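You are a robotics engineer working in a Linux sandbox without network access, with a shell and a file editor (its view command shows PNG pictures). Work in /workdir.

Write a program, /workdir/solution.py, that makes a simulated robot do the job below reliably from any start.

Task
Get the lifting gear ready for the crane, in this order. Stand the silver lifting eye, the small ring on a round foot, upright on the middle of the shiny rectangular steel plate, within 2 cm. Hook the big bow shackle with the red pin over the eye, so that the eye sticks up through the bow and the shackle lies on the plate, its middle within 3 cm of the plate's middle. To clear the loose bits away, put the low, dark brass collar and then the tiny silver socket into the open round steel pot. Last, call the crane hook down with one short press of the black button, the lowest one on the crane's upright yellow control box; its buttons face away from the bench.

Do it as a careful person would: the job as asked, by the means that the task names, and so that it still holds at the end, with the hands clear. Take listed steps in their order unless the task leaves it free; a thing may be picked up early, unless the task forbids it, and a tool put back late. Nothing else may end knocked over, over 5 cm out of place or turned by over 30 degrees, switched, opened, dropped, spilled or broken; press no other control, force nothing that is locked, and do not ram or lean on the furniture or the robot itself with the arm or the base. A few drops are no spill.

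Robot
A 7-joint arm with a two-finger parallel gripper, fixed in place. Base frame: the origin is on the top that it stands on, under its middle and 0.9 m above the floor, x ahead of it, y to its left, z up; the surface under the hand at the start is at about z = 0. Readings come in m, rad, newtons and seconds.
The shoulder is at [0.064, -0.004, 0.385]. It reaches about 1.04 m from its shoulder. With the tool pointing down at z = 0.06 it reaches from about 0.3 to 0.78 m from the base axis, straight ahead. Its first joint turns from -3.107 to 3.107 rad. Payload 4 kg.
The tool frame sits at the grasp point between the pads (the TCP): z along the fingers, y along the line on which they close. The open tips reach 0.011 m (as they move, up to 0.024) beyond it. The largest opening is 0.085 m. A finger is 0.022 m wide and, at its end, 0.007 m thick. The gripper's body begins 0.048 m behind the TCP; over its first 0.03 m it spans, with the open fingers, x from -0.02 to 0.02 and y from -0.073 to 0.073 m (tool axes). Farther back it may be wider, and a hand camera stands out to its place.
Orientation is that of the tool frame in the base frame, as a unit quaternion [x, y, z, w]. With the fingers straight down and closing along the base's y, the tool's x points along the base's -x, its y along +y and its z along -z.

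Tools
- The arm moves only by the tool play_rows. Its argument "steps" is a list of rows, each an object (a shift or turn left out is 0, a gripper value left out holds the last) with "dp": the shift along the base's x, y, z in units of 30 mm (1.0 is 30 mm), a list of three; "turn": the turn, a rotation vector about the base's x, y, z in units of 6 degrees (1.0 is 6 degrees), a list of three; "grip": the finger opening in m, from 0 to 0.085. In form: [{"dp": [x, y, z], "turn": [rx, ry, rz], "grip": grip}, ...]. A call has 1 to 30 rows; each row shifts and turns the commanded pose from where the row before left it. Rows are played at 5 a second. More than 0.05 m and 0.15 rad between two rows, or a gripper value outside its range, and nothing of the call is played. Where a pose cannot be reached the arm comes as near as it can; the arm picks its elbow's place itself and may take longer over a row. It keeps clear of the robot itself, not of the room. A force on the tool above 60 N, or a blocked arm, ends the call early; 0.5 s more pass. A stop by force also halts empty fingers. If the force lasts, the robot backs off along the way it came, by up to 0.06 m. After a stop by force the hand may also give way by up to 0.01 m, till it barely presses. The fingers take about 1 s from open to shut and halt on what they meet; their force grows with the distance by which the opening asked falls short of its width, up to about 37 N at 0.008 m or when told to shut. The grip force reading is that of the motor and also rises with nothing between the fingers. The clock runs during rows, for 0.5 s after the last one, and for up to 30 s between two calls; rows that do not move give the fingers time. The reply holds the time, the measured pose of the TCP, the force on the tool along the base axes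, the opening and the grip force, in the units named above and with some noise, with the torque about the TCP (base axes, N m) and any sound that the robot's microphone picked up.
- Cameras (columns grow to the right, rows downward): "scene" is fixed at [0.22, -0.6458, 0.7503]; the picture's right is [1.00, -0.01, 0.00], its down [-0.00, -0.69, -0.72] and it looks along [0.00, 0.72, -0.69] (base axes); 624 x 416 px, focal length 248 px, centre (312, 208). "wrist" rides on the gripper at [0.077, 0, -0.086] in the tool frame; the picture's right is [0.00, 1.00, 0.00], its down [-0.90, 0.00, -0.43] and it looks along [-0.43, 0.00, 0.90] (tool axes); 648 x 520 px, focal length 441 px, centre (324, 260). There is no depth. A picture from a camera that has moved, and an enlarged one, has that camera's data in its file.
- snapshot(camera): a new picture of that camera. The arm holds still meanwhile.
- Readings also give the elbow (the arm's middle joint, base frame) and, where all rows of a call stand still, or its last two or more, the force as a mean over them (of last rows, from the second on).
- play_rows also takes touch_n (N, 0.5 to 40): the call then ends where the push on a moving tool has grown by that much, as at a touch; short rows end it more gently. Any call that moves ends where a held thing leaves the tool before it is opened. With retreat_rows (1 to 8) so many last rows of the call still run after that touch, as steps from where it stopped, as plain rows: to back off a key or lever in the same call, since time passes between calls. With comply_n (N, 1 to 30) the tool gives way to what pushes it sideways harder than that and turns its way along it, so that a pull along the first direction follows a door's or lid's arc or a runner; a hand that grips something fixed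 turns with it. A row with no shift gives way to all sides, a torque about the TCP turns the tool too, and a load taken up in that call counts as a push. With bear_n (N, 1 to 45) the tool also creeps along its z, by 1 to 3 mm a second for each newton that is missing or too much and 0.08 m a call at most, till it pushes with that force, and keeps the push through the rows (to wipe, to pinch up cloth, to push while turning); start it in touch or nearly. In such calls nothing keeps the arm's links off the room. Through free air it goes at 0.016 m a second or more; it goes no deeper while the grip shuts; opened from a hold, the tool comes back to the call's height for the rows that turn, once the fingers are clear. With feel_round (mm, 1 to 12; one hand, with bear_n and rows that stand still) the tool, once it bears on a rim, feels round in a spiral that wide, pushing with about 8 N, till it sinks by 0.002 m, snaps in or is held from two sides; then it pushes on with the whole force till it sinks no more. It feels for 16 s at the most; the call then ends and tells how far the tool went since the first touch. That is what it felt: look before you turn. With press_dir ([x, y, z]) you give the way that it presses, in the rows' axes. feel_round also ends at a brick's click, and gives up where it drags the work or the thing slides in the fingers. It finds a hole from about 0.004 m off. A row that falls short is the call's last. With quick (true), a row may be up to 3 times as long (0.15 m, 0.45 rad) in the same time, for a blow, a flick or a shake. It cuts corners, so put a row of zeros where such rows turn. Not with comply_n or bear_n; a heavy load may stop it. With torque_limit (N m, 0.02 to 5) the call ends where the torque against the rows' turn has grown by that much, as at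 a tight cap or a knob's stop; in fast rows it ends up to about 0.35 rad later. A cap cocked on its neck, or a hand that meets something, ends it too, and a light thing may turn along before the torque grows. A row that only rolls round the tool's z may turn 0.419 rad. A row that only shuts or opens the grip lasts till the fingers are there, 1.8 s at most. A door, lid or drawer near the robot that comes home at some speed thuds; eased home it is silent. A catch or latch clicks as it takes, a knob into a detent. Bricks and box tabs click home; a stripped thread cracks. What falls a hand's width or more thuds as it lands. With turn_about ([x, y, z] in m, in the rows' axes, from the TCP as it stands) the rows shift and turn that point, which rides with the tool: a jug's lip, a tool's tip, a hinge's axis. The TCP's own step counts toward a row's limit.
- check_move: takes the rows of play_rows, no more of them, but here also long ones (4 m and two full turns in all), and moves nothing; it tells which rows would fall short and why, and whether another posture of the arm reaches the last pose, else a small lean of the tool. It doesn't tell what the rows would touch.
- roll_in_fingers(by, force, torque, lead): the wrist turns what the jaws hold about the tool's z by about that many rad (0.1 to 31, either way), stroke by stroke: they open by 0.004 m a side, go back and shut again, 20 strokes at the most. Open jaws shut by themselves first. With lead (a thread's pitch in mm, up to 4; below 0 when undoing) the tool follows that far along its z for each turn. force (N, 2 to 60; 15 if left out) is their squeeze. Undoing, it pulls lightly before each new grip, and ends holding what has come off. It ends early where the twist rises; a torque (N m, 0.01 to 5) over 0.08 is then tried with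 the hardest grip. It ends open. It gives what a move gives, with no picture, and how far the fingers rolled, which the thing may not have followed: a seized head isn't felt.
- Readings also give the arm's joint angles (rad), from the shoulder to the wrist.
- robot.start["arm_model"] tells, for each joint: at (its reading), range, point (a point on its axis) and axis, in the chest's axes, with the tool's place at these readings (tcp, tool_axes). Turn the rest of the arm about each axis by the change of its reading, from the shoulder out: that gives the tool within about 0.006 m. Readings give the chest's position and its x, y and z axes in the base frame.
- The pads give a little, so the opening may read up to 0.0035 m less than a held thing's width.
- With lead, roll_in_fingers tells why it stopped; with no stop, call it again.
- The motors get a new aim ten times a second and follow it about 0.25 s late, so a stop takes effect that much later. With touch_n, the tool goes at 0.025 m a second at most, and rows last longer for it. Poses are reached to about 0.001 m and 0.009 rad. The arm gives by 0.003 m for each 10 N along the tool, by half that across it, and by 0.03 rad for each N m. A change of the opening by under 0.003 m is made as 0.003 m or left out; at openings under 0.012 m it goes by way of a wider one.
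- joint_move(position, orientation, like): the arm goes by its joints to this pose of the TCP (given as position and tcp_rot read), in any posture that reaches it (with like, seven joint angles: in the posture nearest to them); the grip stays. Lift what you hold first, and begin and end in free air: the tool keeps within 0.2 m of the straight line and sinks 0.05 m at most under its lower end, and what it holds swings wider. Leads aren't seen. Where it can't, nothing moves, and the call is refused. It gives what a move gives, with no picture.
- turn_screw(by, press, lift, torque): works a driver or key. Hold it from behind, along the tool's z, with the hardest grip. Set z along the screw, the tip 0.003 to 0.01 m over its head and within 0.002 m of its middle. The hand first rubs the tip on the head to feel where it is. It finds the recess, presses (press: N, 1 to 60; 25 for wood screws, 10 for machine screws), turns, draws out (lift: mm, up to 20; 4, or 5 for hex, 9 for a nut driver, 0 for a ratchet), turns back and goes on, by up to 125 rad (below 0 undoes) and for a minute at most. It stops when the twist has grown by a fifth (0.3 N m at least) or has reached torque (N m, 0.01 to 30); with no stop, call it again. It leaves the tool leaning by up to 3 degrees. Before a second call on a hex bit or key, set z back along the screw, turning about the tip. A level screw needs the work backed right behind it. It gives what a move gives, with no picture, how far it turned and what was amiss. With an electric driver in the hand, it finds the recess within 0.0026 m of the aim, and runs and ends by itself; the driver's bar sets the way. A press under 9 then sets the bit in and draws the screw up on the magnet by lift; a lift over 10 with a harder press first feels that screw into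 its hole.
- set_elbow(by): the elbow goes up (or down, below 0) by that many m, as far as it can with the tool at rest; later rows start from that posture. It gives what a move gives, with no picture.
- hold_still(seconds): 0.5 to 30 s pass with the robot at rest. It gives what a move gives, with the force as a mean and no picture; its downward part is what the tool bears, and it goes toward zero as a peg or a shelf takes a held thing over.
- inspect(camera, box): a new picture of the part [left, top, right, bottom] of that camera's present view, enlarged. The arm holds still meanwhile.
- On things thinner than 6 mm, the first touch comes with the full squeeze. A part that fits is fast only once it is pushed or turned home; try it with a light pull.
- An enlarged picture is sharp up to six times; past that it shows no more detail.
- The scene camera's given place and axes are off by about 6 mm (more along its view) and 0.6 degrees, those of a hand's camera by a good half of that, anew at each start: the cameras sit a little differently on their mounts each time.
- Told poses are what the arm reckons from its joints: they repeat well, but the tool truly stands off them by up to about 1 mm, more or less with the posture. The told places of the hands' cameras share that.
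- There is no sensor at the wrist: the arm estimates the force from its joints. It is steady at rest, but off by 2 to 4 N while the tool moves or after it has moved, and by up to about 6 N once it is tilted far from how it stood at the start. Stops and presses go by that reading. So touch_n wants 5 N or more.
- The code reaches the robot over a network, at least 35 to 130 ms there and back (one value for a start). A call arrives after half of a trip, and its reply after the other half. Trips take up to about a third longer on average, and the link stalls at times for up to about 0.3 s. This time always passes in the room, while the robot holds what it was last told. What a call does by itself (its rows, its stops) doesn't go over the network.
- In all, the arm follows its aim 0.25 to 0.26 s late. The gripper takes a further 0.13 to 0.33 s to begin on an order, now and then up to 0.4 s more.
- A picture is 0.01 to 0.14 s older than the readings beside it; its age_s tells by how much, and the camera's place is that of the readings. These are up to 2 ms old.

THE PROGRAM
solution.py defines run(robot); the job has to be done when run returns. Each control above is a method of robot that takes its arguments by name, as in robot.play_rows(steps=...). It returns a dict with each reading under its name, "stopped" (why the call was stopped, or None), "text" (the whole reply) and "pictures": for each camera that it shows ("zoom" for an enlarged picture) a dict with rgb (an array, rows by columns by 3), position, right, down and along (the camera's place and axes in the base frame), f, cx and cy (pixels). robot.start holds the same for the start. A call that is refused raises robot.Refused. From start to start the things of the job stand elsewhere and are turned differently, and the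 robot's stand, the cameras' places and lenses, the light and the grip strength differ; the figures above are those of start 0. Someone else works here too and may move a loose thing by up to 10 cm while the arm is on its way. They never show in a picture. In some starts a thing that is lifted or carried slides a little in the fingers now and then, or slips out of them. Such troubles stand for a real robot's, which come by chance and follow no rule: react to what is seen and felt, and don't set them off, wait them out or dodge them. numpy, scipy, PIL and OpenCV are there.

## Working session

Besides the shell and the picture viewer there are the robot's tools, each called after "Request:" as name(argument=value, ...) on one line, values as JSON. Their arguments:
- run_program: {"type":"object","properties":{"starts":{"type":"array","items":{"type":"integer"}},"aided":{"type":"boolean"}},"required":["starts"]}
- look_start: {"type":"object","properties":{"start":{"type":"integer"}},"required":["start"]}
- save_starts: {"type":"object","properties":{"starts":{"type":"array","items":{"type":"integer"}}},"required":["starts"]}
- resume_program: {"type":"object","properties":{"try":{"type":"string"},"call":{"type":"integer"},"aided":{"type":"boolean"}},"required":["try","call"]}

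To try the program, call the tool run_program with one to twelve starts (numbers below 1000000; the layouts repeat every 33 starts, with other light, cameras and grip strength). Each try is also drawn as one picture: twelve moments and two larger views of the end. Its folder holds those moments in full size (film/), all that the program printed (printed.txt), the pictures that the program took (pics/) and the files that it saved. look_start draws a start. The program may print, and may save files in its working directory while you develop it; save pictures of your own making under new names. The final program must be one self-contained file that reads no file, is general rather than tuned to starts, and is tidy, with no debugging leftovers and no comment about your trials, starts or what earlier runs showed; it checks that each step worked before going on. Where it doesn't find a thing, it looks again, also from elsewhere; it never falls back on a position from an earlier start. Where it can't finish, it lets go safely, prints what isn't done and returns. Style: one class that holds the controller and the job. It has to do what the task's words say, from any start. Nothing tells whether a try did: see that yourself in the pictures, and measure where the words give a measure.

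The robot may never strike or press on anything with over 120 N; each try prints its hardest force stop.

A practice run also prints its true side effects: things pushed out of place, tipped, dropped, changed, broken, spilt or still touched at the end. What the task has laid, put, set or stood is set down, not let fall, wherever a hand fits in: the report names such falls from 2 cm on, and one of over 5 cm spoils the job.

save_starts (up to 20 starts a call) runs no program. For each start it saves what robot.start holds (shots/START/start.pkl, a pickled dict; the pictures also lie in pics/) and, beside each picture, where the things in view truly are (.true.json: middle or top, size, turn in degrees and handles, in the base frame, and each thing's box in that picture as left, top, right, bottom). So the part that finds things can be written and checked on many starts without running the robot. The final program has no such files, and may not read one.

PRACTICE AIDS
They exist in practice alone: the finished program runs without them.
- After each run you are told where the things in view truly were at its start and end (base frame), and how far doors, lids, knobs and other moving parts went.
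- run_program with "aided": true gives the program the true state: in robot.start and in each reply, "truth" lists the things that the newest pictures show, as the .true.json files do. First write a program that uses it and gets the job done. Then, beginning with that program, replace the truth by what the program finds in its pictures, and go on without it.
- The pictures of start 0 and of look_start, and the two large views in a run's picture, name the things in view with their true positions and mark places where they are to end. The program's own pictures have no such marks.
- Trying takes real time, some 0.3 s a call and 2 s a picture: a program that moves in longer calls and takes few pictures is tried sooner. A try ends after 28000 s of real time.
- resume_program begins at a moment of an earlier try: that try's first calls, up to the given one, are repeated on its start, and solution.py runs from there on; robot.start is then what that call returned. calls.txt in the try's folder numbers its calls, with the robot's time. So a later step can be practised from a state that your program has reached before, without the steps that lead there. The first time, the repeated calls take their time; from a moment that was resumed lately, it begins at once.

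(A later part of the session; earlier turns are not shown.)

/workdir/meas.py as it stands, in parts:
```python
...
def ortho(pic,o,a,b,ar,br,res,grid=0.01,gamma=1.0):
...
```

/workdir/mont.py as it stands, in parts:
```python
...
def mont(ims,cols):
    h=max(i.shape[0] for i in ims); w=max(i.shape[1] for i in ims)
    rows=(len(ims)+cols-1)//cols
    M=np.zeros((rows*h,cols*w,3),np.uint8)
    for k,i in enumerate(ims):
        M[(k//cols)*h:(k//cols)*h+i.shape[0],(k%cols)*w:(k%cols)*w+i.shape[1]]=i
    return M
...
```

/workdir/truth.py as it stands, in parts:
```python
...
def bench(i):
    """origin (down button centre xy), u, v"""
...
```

View /workdir/view/m.png

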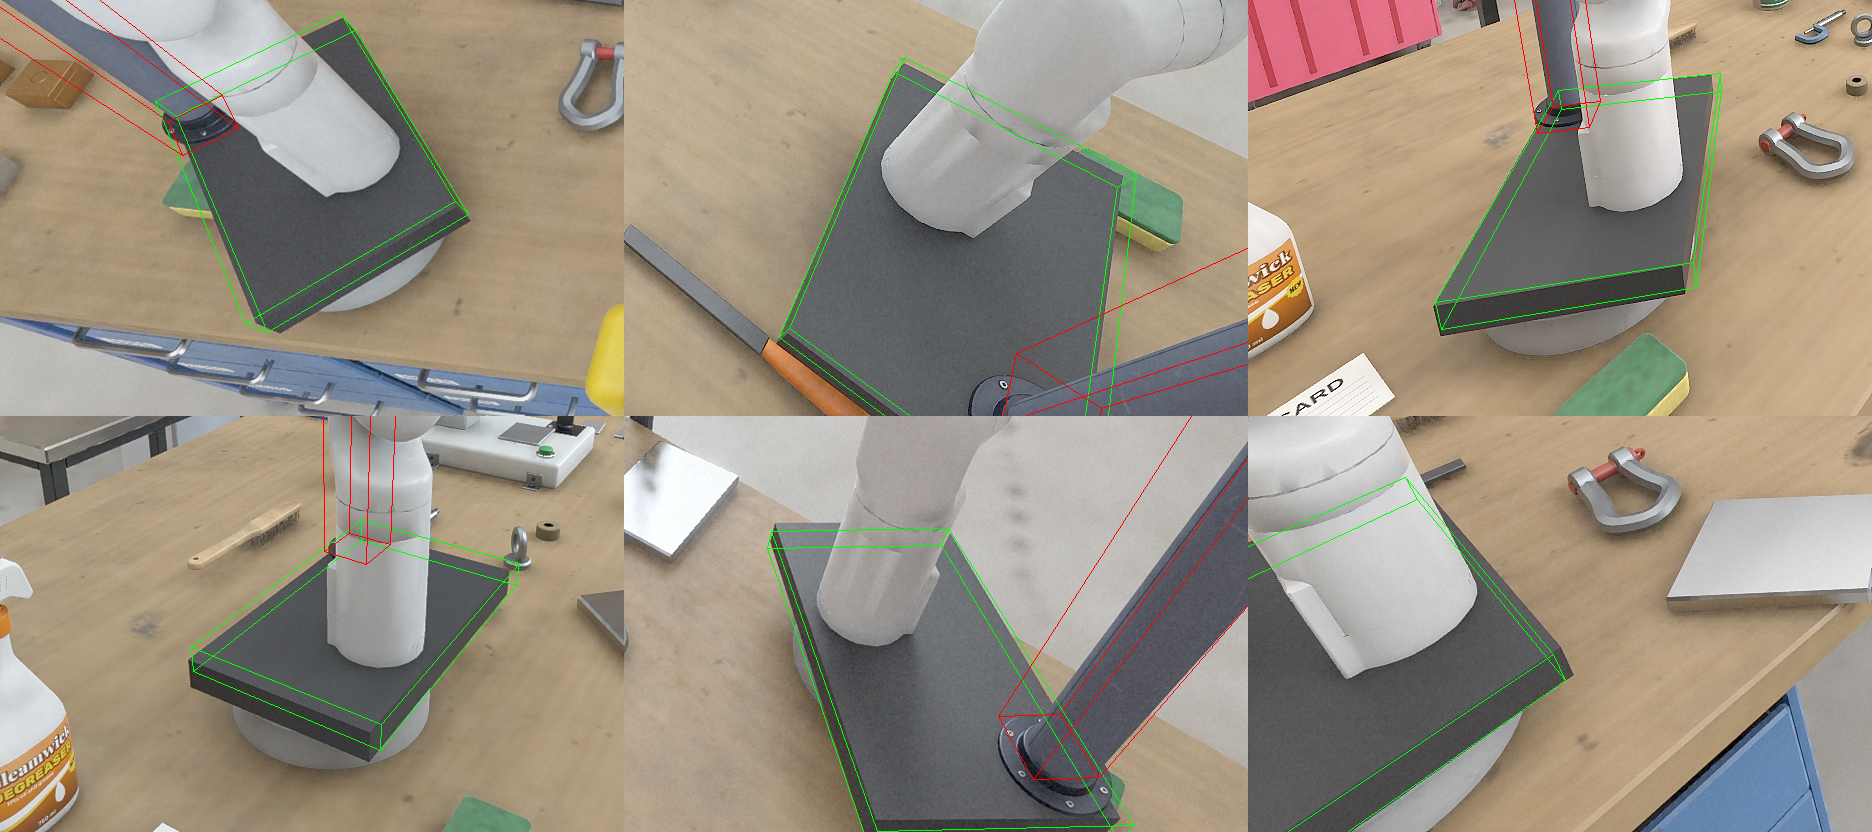

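```bash
cd /workdir && ls && cat exlib.py && cat truth.py mont.py showlog.py meas.py && cat solution.py | tail -60
```

```text
exlib.py
m2.py
m3.py
meas.py
mont.py
pics
runs
shots
showlog.py
solution.py
start0
truth.py
view
import numpy as np, pickle, time, cv2
from scipy.spatial.transform import Rotation as Rot
def frame(z, xhint):
    z=np.array(z,float); z/=np.linalg.norm(z)
    x=np.array(xhint,float); x-=z*(x@z); x/=np.linalg.norm(x)
    return np.column_stack([x,np.cross(z,x),z])
CAMP=np.array([0.077,0,-0.086]); CAMR=np.array([[0,1,0],[-0.9025,0,-0.4307],[-0.4307,0,0.9025]]).T
class E:
    def __init__(s,robot):
        s.r=robot; s.st=robot.start; s.log=[]
        s.truth={}
        s.upd(robot.start)
    def upd(s,r):
        if 'position' in r:
            s.st=r; s.p=np.array(r['position']); s.R=Rot.from_quat(r['tcp_rot']).as_matrix()
        for t in r.get('truth',[]): s.truth[t['name']]=t
        if r.get('stopped'): print('STOPPED',r['stopped'])
        return r
    def move(s,p,R=None,grip=None,step=0.04,**kw):
        R=s.R if R is None else R
        dp=np.array(p)-s.p; rv=Rot.from_matrix(R@s.R.T).as_rotvec()
        n=int(max(1,np.ceil(np.linalg.norm(dp)/step),np.ceil(np.linalg.norm(rv)/0.14)))
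        row={'dp':list(dp/n/0.03),'turn':list(np.degrees(rv)/n/6)}
        if grip is not None: row['grip']=grip
        while n>0:
            r=s.upd(s.r.play_rows(steps=[row]*min(n,30),**kw)); n-=30
            if r['stopped']: break
        return r
    def grip(s,g): return s.upd(s.r.play_rows(steps=[{'grip':g}]))
    def snap(s,cam='wrist',tag='',box=None):
        r=s.upd(s.r.snapshot(camera=cam) if box is None else s.r.inspect(camera=cam,box=[int(b) for b in box]))
        pic=list(r['pictures'].values())[0]
        s.log.append(dict(tag=tag,pic=pic,p=s.p.copy(),R=s.R.copy(),opening=s.st['opening'],truth=r.get('truth'),q=s.st['joint angles']))
        return pic
    def save(s): pickle.dump(s.log,open('log.pkl','wb'))
    def look(s,target,campos,xhint):
        along=np.array(target)-campos; along/=np.linalg.norm(along)
        up=np.array(xhint,float); up-=along*(up@along); up/=np.linalg.norm(up)
        C=np.column_stack([np.cross(-up,along),-up,along])
        R=C@CAMR.T
        return np.array(campos)-R@CAMP,R
def proj(pic,P):
    d=np.array(P)-pic['position']
    z=d@pic['along']
    return np.stack([pic['cx']+pic['f']*(d@pic['right'])/z,pic['cy']+pic['f']*(d@pic['down'])/z],-1)
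def tool(heading,tilt=(0,0)):
    """heading: direction of -x; tilt: horizontal vector (rad) toward which the fingers point"""
    R=Rot.from_euler('z',heading).as_matrix()@np.diag([-1.,1,-1])
    return Rot.from_rotvec([tilt[1],-tilt[0],0]).as_matrix()@R
def short(r): return {k:r[k] for k in ['time','position','force','torque','opening','grasp_force','joint angles','stopped'] if k in r}
import json,pickle,numpy as np
def things(i):
    d={}
    for c in ['scene','wrist']:
        for t in json.load(open(f'shots/{i}/pics/000_{c}.true.json'))['things']:
            d.setdefault(t['name'],t)
    return d
def bench(i):
    """origin (down button centre xy), u, v"""
    d=things(i)
    a=np.radians(d['big bow shackle']['yaw']+90)
    u=np.array([np.cos(a),np.sin(a)]); v=np.array([-u[1],u[0]])
    for n,off in [('crane hoist down button',(0,0)),('crane hoist up button',(0,0)),('crane emergency stop',(0,-0.026)),('dot marker mark button',(0.187,0.499))]:
        if n in d:
            return np.array(d[n]['centre'][:2])-off[0]*u-off[1]*v,u,v
    return None,u,v
if __name__=='__main__':
    for i in range(33):
        o,u,v=bench(i); d=things(i)
        if o is None: print(i,'?'); continue
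        f=lambda p:'(%5.2f,%5.2f)'%((np.array(p[:2])-o)@u,(np.array(p[:2])-o)@v)
        r=lambda p:'%.2f'%np.hypot(p[0]-0.06,p[1])
        print('%2d'%i,'%4d'%np.degrees(np.arctan2(u[1],u[0])),'axis',f([0.06,0]),' '.join(n[:3]+f(d[n]['centre'])+r(d[n]['centre']) for n in ['lifting eye','jig plate','big bow shackle','brass collar','oil pot','socket','micrometer'] if n in d))
import sys,pickle,numpy as np,cv2
def mont(ims,cols):
    h=max(i.shape[0] for i in ims); w=max(i.shape[1] for i in ims)
    rows=(len(ims)+cols-1)//cols
    M=np.zeros((rows*h,cols*w,3),np.uint8)
    for k,i in enumerate(ims):
        M[(k//cols)*h:(k//cols)*h+i.shape[0],(k%cols)*w:(k%cols)*w+i.shape[1]]=i
    return M
if __name__=='__main__':
    cam=sys.argv[1]; out=sys.argv[2]; ids=[int(a) for a in sys.argv[3:]]
    ims=[]
    for i in ids:
        s=pickle.load(open(f'shots/{i}/start.pkl','rb'))
        im=s['pictures'][cam]['rgb'][:,:,::-1].copy()
        cv2.putText(im,str(i),(5,25),0,0.9,(0,255,255),2)
        ims.append(im)
    cv2.imwrite(out,mont(ims,3))
import sys,pickle,cv2,re
from mont import mont
L=pickle.load(open(sys.argv[1]+'/log.pkl','rb'))
ims=[]
for l in L:
    if re.search(sys.argv[2],l['tag']):
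        im=l['pic']['rgb'][:,:,::-1].copy(); cv2.putText(im,l['tag'],(5,20),0,0.6,(0,255,255),2); ims.append(im)
cv2.imwrite('view/m.png',mont(ims,int(sys.argv[3]) if len(sys.argv)>3 else 3))
import numpy as np,cv2,pickle
from exlib import proj
from mont import mont
def ortho(pic,o,a,b,ar,br,res,grid=0.01,gamma=1.0):
    A=np.arange(ar[0],ar[1],res);B=np.arange(br[0],br[1],res)
    P=np.array(o)+A[None,:,None]*np.array(a)+B[:,None,None]*np.array(b)
    uv=(proj(pic,P)-0.5).astype(np.float32)
    im=cv2.remap(pic['rgb'][:,:,::-1],uv[...,0],uv[...,1],cv2.INTER_CUBIC)
    im=(255*(im/255.)**gamma).astype(np.uint8)
    ov=im.copy()
    for g in np.arange(np.ceil(ar[0]/grid-1e-6),ar[1]/grid):
        x=int(round((g*grid-ar[0])/res)); cv2.line(ov,(x,0),(x,len(B)),(0,255,0) if g else (0,0,255),1); cv2.putText(im,'%d'%round(g*grid*1000),(x+1,10),0,0.35,(0,255,255),1);cv2.putText(ov,'%d'%round(g*grid*1000),(x+1,10),0,0.35,(0,255,255),1)
    for g in np.arange(np.ceil(br[0]/grid-1e-6),br[1]/grid):
        y=int(round((g*grid-br[0])/res)); cv2.line(ov,(0,y),(len(A),y),(0,255,0) if g else (0,0,255),1); cv2.putText(im,'%d'%round(g*grid*1000),(0,y-1),0,0.35,(0,255,255),1);cv2.putText(ov,'%d'%round(g*grid*1000),(0,y-1),0,0.35,(0,255,255),1)
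    return cv2.addWeighted(im,0.65,ov,0.35,0)
if __name__=='__main__':
    L={l['tag']:l for l in pickle.load(open('runs/004_start11/log.pkl','rb'))}
    ims=[]
    for t in ['front0.034','front0.0']:
        l=L[t]; ims.append(ortho(l['pic'],l['p'],-l['R'][:,1],l['R'][:,2],(-0.09,0.09),(-0.14,0.04),0.0003,gamma=0.5))
    l=L['side0']; ims.append(ortho(l['pic'],l['p'],l['R'][:,0],l['R'][:,2],(-0.07,0.11),(-0.14,0.04),0.0003,gamma=0.5))
    l=L['big bow shackleaz']; a=np.radians(-45); u=[np.cos(a),np.sin(a),0]; v=[np.sin(a),-np.cos(a),0]
    ims.append(ortho(l['pic'],[0.261,0.129,0.014],u,v,(-0.09,0.09),(-0.09,0.09),0.0003))
    l=L['oil potaz']; ims.append(ortho(l['pic'],[0.638,0.526,0.08],[1,0,0],[0,-1,0],(-0.06,0.06),(-0.06,0.06),0.0002))
    l=L['lifting eyeaz']; a=np.radians(4); u=[np.cos(a),np.sin(a),0]; v=[np.sin(a),-np.cos(a),0]
    ims.append(ortho(l['pic'],[0.381,0.452,0.01],u,v,(-0.036,0.036),(-0.036,0.036),0.00012))
    l=L['lifting eyebz']; ims.append(ortho(l['pic'],[0.381,0.452,0.0],u,[0,0,-1],(-0.045,0.045),(-0.075,0.015),0.00015))
    l=L['brass collaraz']; ims.append(ortho(l['pic'],[0.344,0.289,0.02],[1,0,0],[0,-1,0],(-0.03,0.03),(-0.03,0.03),0.0001))
    l=L['socketaz']; ims.append(ortho(l['pic'],[0.558,0.124,0.028],[1,0,0],[0,-1,0],(-0.03,0.03),(-0.03,0.03),0.0001))
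    cv2.imwrite('view/m.png',mont(ims,3))
    seen=set()
    for l in L.values():
        for t in l['truth']:
            if t['name'] not in seen and 'crane' in t['name']: seen.add(t['name']); print(t)
CAMP=np.array([0.077,0,-0.086]); CAMR=np.array([[0,1,0],[-0.9025,0,-0.4307],[-0.4307,0,0.9025]]).T
class E:
    def __init__(s,robot):
        s.r=robot; s.st=robot.start; s.log=[]
        s.truth={}
        s.upd(robot.start)
    def upd(s,r):
        if 'position' in r:
            s.st=r; s.p=np.array(r['position']); s.R=Rot.from_quat(r['tcp_rot']).as_matrix()
        for t in r.get('truth',[]): s.truth[t['name']]=t
        if r.get('stopped'): print('STOPPED',r['stopped'])
        return r
    def move(s,p,R=None,grip=None,step=0.04,**kw):
        R=s.R if R is None else R
        dp=np.array(p)-s.p; rv=Rot.from_matrix(R@s.R.T).as_rotvec()
        n=int(max(1,np.ceil(np.linalg.norm(dp)/step),np.ceil(np.linalg.norm(rv)/0.14)))
        row={'dp':list(dp/n/0.03),'turn':list(np.degrees(rv)/n/6)}
        if grip is not None: row['grip']=grip
        while n>0:
            r=s.upd(s.r.play_rows(steps=[row]*min(n,30),**kw)); n-=30
            if r['stopped']: break
        return r
    def grip(s,g): return s.upd(s.r.play_rows(steps=[{'grip':g}]))
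    def snap(s,cam='wrist',tag='',box=None):
        r=s.upd(s.r.snapshot(camera=cam) if box is None else s.r.inspect(camera=cam,box=[int(b) for b in box]))
        pic=list(r['pictures'].values())[0]
        s.log.append(dict(tag=tag,pic=pic,p=s.p.copy(),R=s.R.copy(),opening=s.st['opening'],truth=r.get('truth'),q=s.st['joint angles']))
        return pic
    def save(s): pickle.dump(s.log,open('log.pkl','wb'))
    def look(s,target,campos,xhint):
        along=np.array(target)-campos; along/=np.linalg.norm(along)
        up=np.array(xhint,float); up-=along*(up@along); up/=np.linalg.norm(up)
        C=np.column_stack([np.cross(-up,along),-up,along])
        R=C@CAMR.T
        return np.array(campos)-R@CAMP,R
def proj(pic,P):
    d=np.array(P)-pic['position']
    z=d@pic['along']
    return np.stack([pic['cx']+pic['f']*(d@pic['right'])/z,pic['cy']+pic['f']*(d@pic['down'])/z],-1)
def tool(heading,tilt=(0,0)):
    """heading: direction of -x; tilt: horizontal vector (rad) toward which the fingers point"""
    R=Rot.from_euler('z',heading).as_matrix()@np.diag([-1.,1,-1])
    return Rot.from_rotvec([tilt[1],-tilt[0],0]).as_matrix()@R
def short(r): return {k:r[k] for k in ['time','position','force','torque','opening','grasp_force','joint angles','stopped'] if k in r}
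def run(robot):
    e=E(robot); T=e.truth; sc=robot.start['pictures']['scene']
    a=np.radians(T['big bow shackle']['yaw']+90); u=np.array([np.cos(a),np.sin(a),0]); v=np.array([-u[1],u[0],0])
    for n,off in [('crane hoist down button',(0,0)),('crane hoist up button',(0,0)),('crane emergency stop',(0,-0.026)),('dot marker mark button',(0.187,0.499))]:
        if n in T: o=np.array(T[n]['centre'])-off[0]*u-off[1]*v; o[2]=0; break
    e.move([0.3,e.p[1]*0.6,0.5],tool(0))
    def shot(tag,c,rad):
        d=(c-sc['position'])@sc['along']; w=rad*sc['f']/d*1.15; q=proj(sc,c)
        b=[max(0,q[0]-w*1.5),max(0,q[1]-w),min(624,q[0]+w*1.5),min(416,q[1]+w)]
        if b[2]-b[0]>20 and b[3]-b[1]>20: e.snap('scene',tag,b)
    shot('box',o+[0,0,0.2],0.2); shot('boxlow',o+[0,0,0.17],0.09); shot('boxtop',o+[0,0,0.31],0.09)
    shot('marker',o+0.27*u+0.62*v+[0,0,0.13],0.2); shot('base',np.array([-0.03,0,0.08]),0.2); shot('hook',o-0.134*u+0.06*v+[0,0,0.87],0.25)
    e.snap('scene','full')
    for l in e.log: l['bench']=(o,u,v)
    print([t for t in T.values() if 'hook' in t['name']],o)
    e.save()
```

View /workdir/start0/pics/000_scene.png

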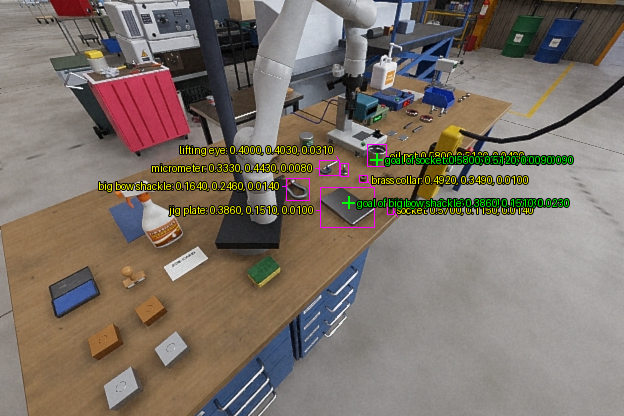

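View /workdir/start0/pics/000_wrist.png

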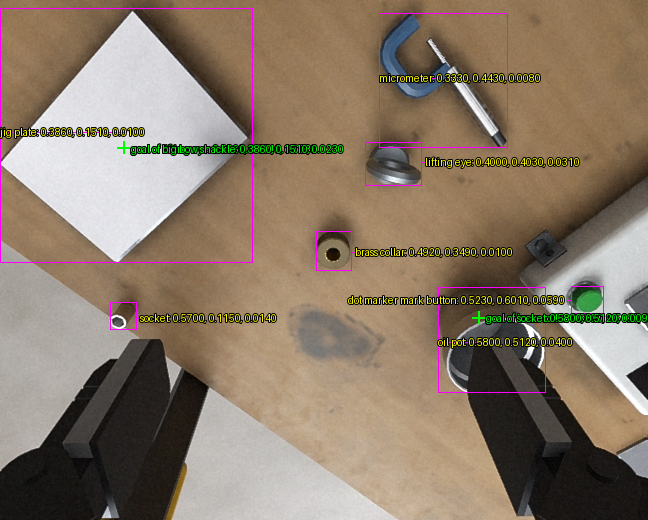

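```bash
cd /workdir && python truth.py && python - <<'E'
import pickle,numpy as np
from truth import *
for i in range(33):
    s=pickle.load(open(f'shots/{i}/start.pkl','rb')); sc=s['pictures']['scene']; o,u,v=bench(i)
    p=np.array(sc['position']); 
    print(i,np.round(p,2),'uv',np.round([(p[:2]-o)@u,(p[:2]-o)@v],2),np.round(sc['along'],2),round(sc['f']),sc['rgb'].shape,'tcp',np.round(s['position'],2))
E
python mont.py scene view/m.png 1 2 3 4 5 6
```

```text
 0   45 axis (-0.57, 0.40) lif(-0.04, 0.45)0.53 jig(-0.23, 0.28)0.36 big(-0.32, 0.50)0.27 bra(-0.01, 0.34)0.56 oil( 0.16, 0.40)0.73 soc(-0.12, 0.12)0.52 mic(-0.06, 0.52)0.52
 1    0 axis (-0.50, 0.49) lif(-0.17, 0.68)0.37 jig(-0.37, 0.22)0.30 big(-0.12, 0.32)0.42 bra( 0.16, 0.39)0.67 oil( 0.21, 0.25)0.75 soc(-0.16, 0.14)0.49 mic(-0.16, 0.59)0.35
 2    0 axis (-0.50, 0.44) lif(-0.05, 0.39)0.46 jig(-0.14, 0.15)0.46 big(-0.18, 0.32)0.34 bra( 0.04, 0.46)0.54 oil( 0.23, 0.34)0.73 soc( 0.19, 0.24)0.72 mic(-0.06, 0.50)0.44
 3    0 axis (-0.50, 0.49) lif( 0.00, 0.44)0.50 jig(-0.25, 0.24)0.36 big(-0.16, 0.42)0.35 bra( 0.10, 0.54)0.60 oil( 0.30, 0.41)0.80 soc( 0.10, 0.15)0.69
 4   45 axis (-0.52, 0.40) lif(-0.08, 0.33)0.44 jig(-0.35, 0.23)0.24 big(-0.29, 0.44)0.23 bra( 0.26, 0.40)0.77 oil( 0.33, 0.26)0.86 soc( 0.07, 0.21)0.62 mic(-0.06, 0.53)0.47
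 5    0 axis (-0.40, 0.29) lif( 0.09, 0.44)0.51 jig(-0.12, 0.19)0.29 big(-0.19, 0.40)0.24 bra( 0.15, 0.41)0.56 oil( 0.41, 0.13)0.83 soc( 0.11, 0.34)0.51
6 ?
 7   45 axis (-0.56, 0.40) lif( 0.10, 0.44)0.66 jig(-0.24, 0.16)0.41 big(-0.28, 0.38)0.28 bra( 0.13, 0.35)0.69 oil( 0.18, 0.24)0.76
 8    0 axis (-0.50, 0.44) lif(-0.07, 0.42)0.43 jig(-0.23, 0.17)0.38 big(-0.24, 0.47)0.26 bra(-0.04, 0.51)0.46 oil( 0.33, 0.23)0.86 soc(-0.09, 0.18)0.49
 9    0 axis (-0.50, 0.49) lif(-0.04, 0.38)0.47 jig(-0.37, 0.29)0.24 big(-0.19, 0.46)0.31 bra( 0.04, 0.57)0.54 oil( 0.13, 0.27)0.67 soc( 0.26, 0.23)0.80 mic(-0.06, 0.67)0.47
10  -45 axis (-0.47, 0.29) lif(-0.13, 0.57)0.44 jig(-0.12, 0.20)0.35 big(-0.16, 0.43)0.34 bra( 0.05, 0.25)0.51 oil( 0.38, 0.24)0.85 soc( 0.11, 0.29)0.57
11   45 axis (-0.57, 0.40) lif(-0.02, 0.49)0.55 jig(-0.07, 0.27)0.51 big(-0.33, 0.35)0.24 bra(-0.16, 0.40)0.41 oil( 0.21, 0.36)0.78 soc(-0.13, 0.14)0.51
12    0 axis (-0.50, 0.49) lif(-0.20, 0.70)0.36 jig(-0.30, 0.24)0.32 big(-0.23, 0.42)0.28 bra(-0.08, 0.48)0.41 oil( 0.13, 0.20)0.69 soc( 0.19, 0.35)0.70 mic(-0.06, 0.69)0.48
13  -45 axis (-0.47, 0.29) lif(-0.12, 0.38)0.35 jig(-0.15, 0.22)0.32 big(-0.24, 0.48)0.30 bra(-0.07, 0.40)0.41 oil( 0.39, 0.33)0.86 soc( 0.24, 0.26)0.71
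14 ?
15    0 axis (-0.55, 0.44) lif(-0.14, 0.40)0.41 jig(-0.40, 0.22)0.26 big(-0.31, 0.49)0.24 bra( 0.08, 0.45)0.63 oil( 0.08, 0.16)0.69 soc(-0.07, 0.16)0.55 mic(-0.14, 0.59)0.43
16  -45 axis (-0.47, 0.29) lif(-0.13, 0.56)0.44 jig(-0.05, 0.33)0.41 big(-0.27, 0.47)0.27 bra( 0.24, 0.17)0.71 oil( 0.35, 0.40)0.82 soc( 0.21, 0.38)0.68 mic(-0.00, 0.59)0.55
17    0 axis (-0.45, 0.24) lif(-0.10, 0.56)0.47 jig(-0.12, 0.17)0.34 big(-0.31, 0.48)0.27 bra( 0.09, 0.15)0.55 oil( 0.13, 0.37)0.59 soc( 0.16, 0.28)0.61 mic(-0.06, 0.49)0.46
18    0 axis (-0.50, 0.49) lif(-0.00, 0.50)0.50 jig(-0.22, 0.20)0.40 big(-0.14, 0.50)0.36 bra(-0.03, 0.25)0.53 oil( 0.23, 0.36)0.74 soc( 0.13, 0.27)0.67 mic(-0.06, 0.64)0.46
19   45 axis (-0.56, 0.40) lif(-0.16, 0.42)0.40 jig(-0.39, 0.24)0.24 big(-0.30, 0.50)0.29 bra( 0.07, 0.51)0.65 oil(-0.17, 0.22)0.44 soc( 0.11, 0.34)0.67 mic(-0.14, 0.59)0.46
20 ?
21    0 axis (-0.50, 0.44) lif(-0.00, 0.44)0.49 jig(-0.13, 0.18)0.45 big(-0.14, 0.64)0.41 bra(-0.01, 0.35)0.50 oil( 0.04, 0.16)0.61 soc( 0.33, 0.20)0.86
22    0 axis (-0.50, 0.49) lif(-0.04, 0.44)0.47 jig(-0.19, 0.29)0.37 big(-0.24, 0.49)0.26 bra( 0.19, 0.41)0.70 oil( 0.26, 0.25)0.80 soc( 0.25, 0.35)0.76 mic(-0.06, 0.65)0.47
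23    0 axis (-0.50, 0.49) lif(-0.02, 0.36)0.50 jig(-0.18, 0.21)0.43 big(-0.22, 0.50)0.28 bra( 0.15, 0.15)0.73 oil( 0.28, 0.16)0.85 soc( 0.00, 0.27)0.55
24    0 axis (-0.50, 0.49) lif(-0.10, 0.50)0.40 jig(-0.19, 0.23)0.41 big(-0.24, 0.49)0.26 bra( 0.09, 0.58)0.59 oil( 0.13, 0.23)0.68 soc( 0.26, 0.20)0.81 mic(-0.06, 0.63)0.46
25    0 axis (-0.50, 0.49) lif(-0.12, 0.57)0.39 jig(-0.14, 0.17)0.49 big(-0.06, 0.43)0.44 bra( 0.05, 0.64)0.57 oil( 0.20, 0.35)0.71 soc(-0.17, 0.45)0.34
26  -45 axis (-0.57, 0.49) lif(-0.14, 0.44)0.43 jig(-0.30, 0.16)0.42 big(-0.36, 0.34)0.25 bra(-0.03, 0.22)0.60 oil( 0.06, 0.16)0.71 soc( 0.18, 0.16)0.82 mic(-0.10, 0.59)0.47
27    0 axis (-0.40, 0.29) lif( 0.10, 0.44)0.52 jig(-0.15, 0.18)0.27 big(-0.05, 0.42)0.37 bra( 0.14, 0.31)0.54 oil( 0.43, 0.15)0.84 soc( 0.28, 0.11)0.71
28    0 axis (-0.55, 0.44) lif(-0.16, 0.38)0.39 jig(-0.33, 0.22)0.31 big(-0.30, 0.51)0.26 bra( 0.17, 0.33)0.73 oil( 0.02, 0.27)0.60 soc( 0.02, 0.42)0.56
29    0 axis (-0.45, 0.44) lif(-0.01, 0.50)0.44 jig(-0.31, 0.19)0.29 big(-0.07, 0.27)0.41 bra( 0.03, 0.59)0.50 oil( 0.13, 0.28)0.60 soc( 0.16, 0.15)0.68 mic(-0.09, 0.59)0.39
30   90 axis (-0.56, 0.43) lif( 0.08, 0.44)0.64 jig(-0.24, 0.15)0.42 big(-0.16, 0.41)0.40 bra( 0.21, 0.40)0.77 oil( 0.19, 0.27)0.77 soc(-0.03, 0.35)0.53 mic( 0.05, 0.59)0.63
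31  -45 axis (-0.57, 0.49) lif(-0.07, 0.35)0.51 jig(-0.11, 0.17)0.55 big(-0.38, 0.35)0.23 bra( 0.11, 0.39)0.68 oil( 0.30, 0.38)0.88 mic(-0.06, 0.51)0.51
32   90 axis (-0.56, 0.43) lif(-0.14, 0.43)0.42 jig(-0.24, 0.20)0.40 big(-0.29, 0.47)0.27 bra(-0.03, 0.42)0.53 oil( 0.20, 0.26)0.78 soc( 0.08, 0.11)0.72
0 [ 0.22 -0.65  0.75] uv [-0.91 -0.17] [ 0.    0.72 -0.69] 248 (416, 624, 3) tcp [0.38 0.34 0.35]
1 [ 0.22 -0.5   0.75] uv [-0.34 -0.  ] [ 0.07  0.37 -0.92] 283 (416, 624, 3) tcp [ 0.54 -0.08  0.3 ]
2 [ 0.22 -0.5   0.59] uv [-0.34 -0.05] [ 0.5   0.48 -0.72] 304 (416, 624, 3) tcp [ 0.52 -0.17  0.33]
3 [ 0.05 -0.5   0.59] uv [-0.5  -0.01] [ 0.69 -0.12 -0.72] 267 (416, 624, 3) tcp [ 0.32 -0.33  0.38]
4 [ 0.22 -0.5   0.75] uv [-0.75 -0.06] [ 0.1  0.8 -0.6] 259 (416, 624, 3) tcp [0.35 0.3  0.38]
5 [ 0.05 -0.65  0.59] uv [-0.4  -0.35] [ 0.72  0.53 -0.45] 278 (416, 624, 3) tcp [ 0.48 -0.18  0.4 ]Traceback (most recent call last):
  File "<stdin>", line 6, in <module>
TypeError: unsupported operand type(s) for -: 'float' and 'NoneType'
```

View /workdir/view/m.png

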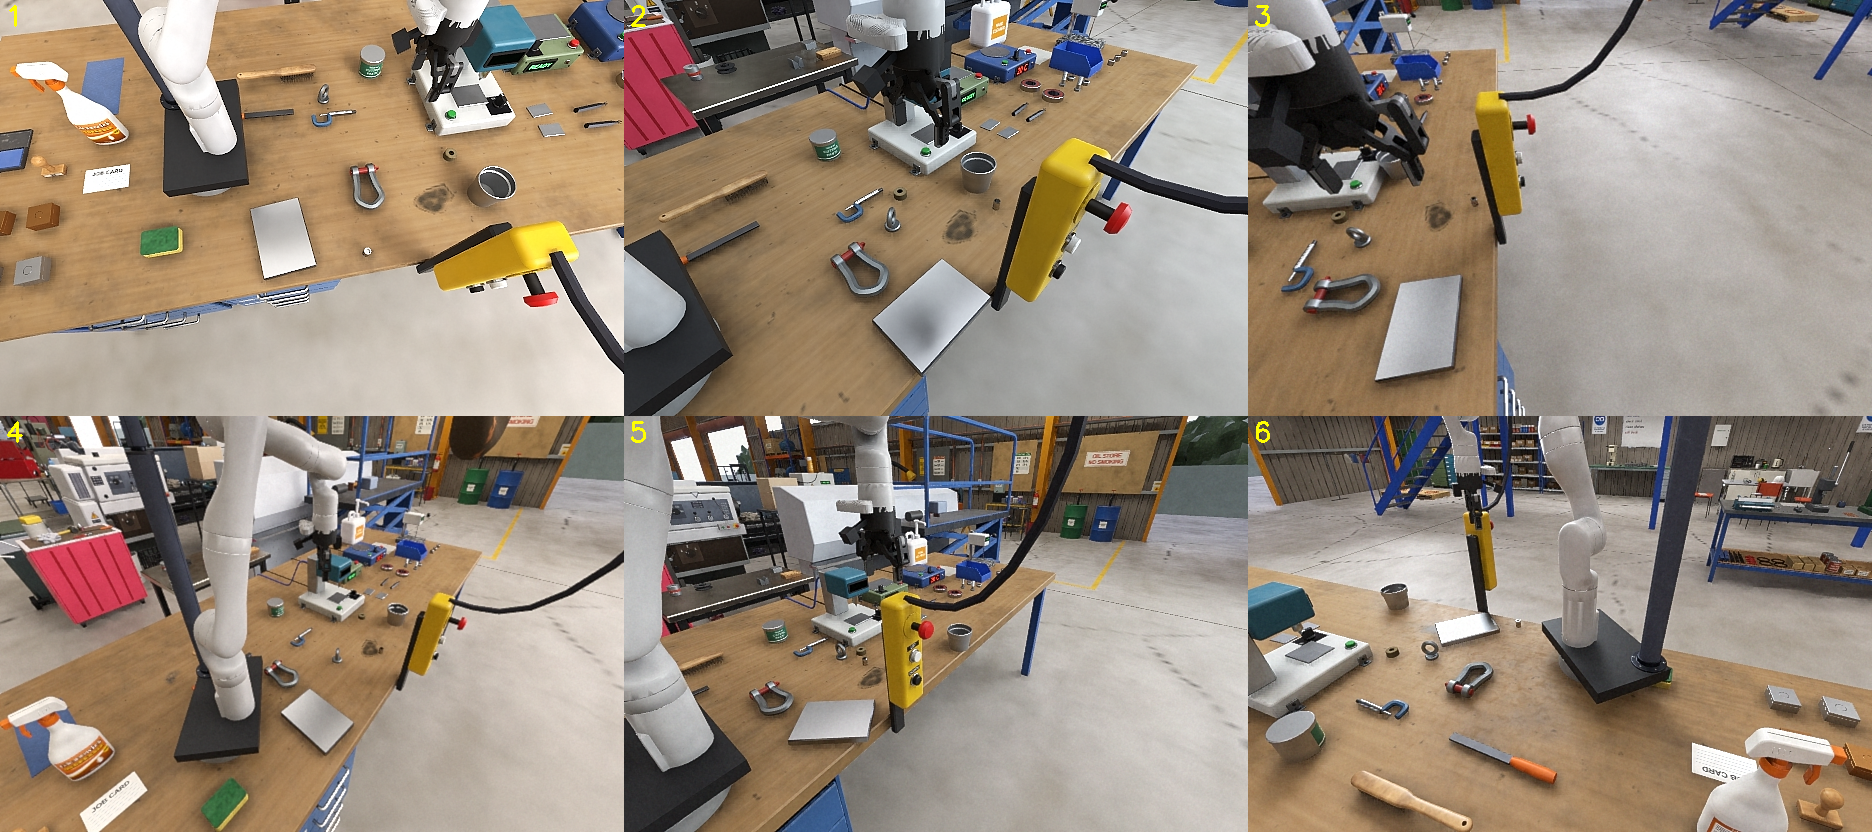

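```bash
cd /workdir && python - <<'E'
import pickle,cv2,numpy as np
from meas import *
L={l['tag']:l for l in pickle.load(open('runs/004_start11/log.pkl','rb'))}
print(list(L))
ims=[]
for t in [k for k in L if k.startswith('front')][:3]:
    l=L[t]; print(t,l['opening'],np.round(l['p'],2),np.round(l['pic']['position'],2)); ims.append(ortho(l['pic'],l['p'],-l['R'][:,1],l['R'][:,2],(-0.085,0.085),(-0.14,0.04),0.00036,gamma=0.5))
l=L['side0']; ims.append(ortho(l['pic'],l['p'],l['R'][:,0],l['R'][:,2],(-0.06,0.11),(-0.14,0.04),0.00036,gamma=0.5))
cv2.imwrite('view/m.png',mont(ims,4))
E
```

```text
['front0.085', 'w0.085', 'front0.05', 'w0.05', 'front0.034', 'w0.034', 'front0.018', 'w0.018', 'front0.0', 'w0.0', 'side0', 'sidebig', 'side85', 'frontbig', 'lifting eyea', 'lifting eyeaz', 'lifting eyeb', 'lifting eyebz', 'big bow shacklea', 'big bow shackleaz', 'big bow shackleb', 'big bow shacklebz', 'brass collara', 'brass collaraz', 'brass collarb', 'brass collarbz', 'oil pota', 'oil potaz', 'oil potb', 'oil potbz', 'socketa', 'socketaz', 'socketb', 'socketbz']
front0.085 0.0851 [0.46 0.05 0.5 ] [ 0.22 -0.64  0.59]
front0.05 0.0506 [0.46 0.05 0.5 ] [ 0.22 -0.64  0.59]
front0.034 0.0346 [0.46 0.05 0.5 ] [ 0.22 -0.64  0.59]
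```

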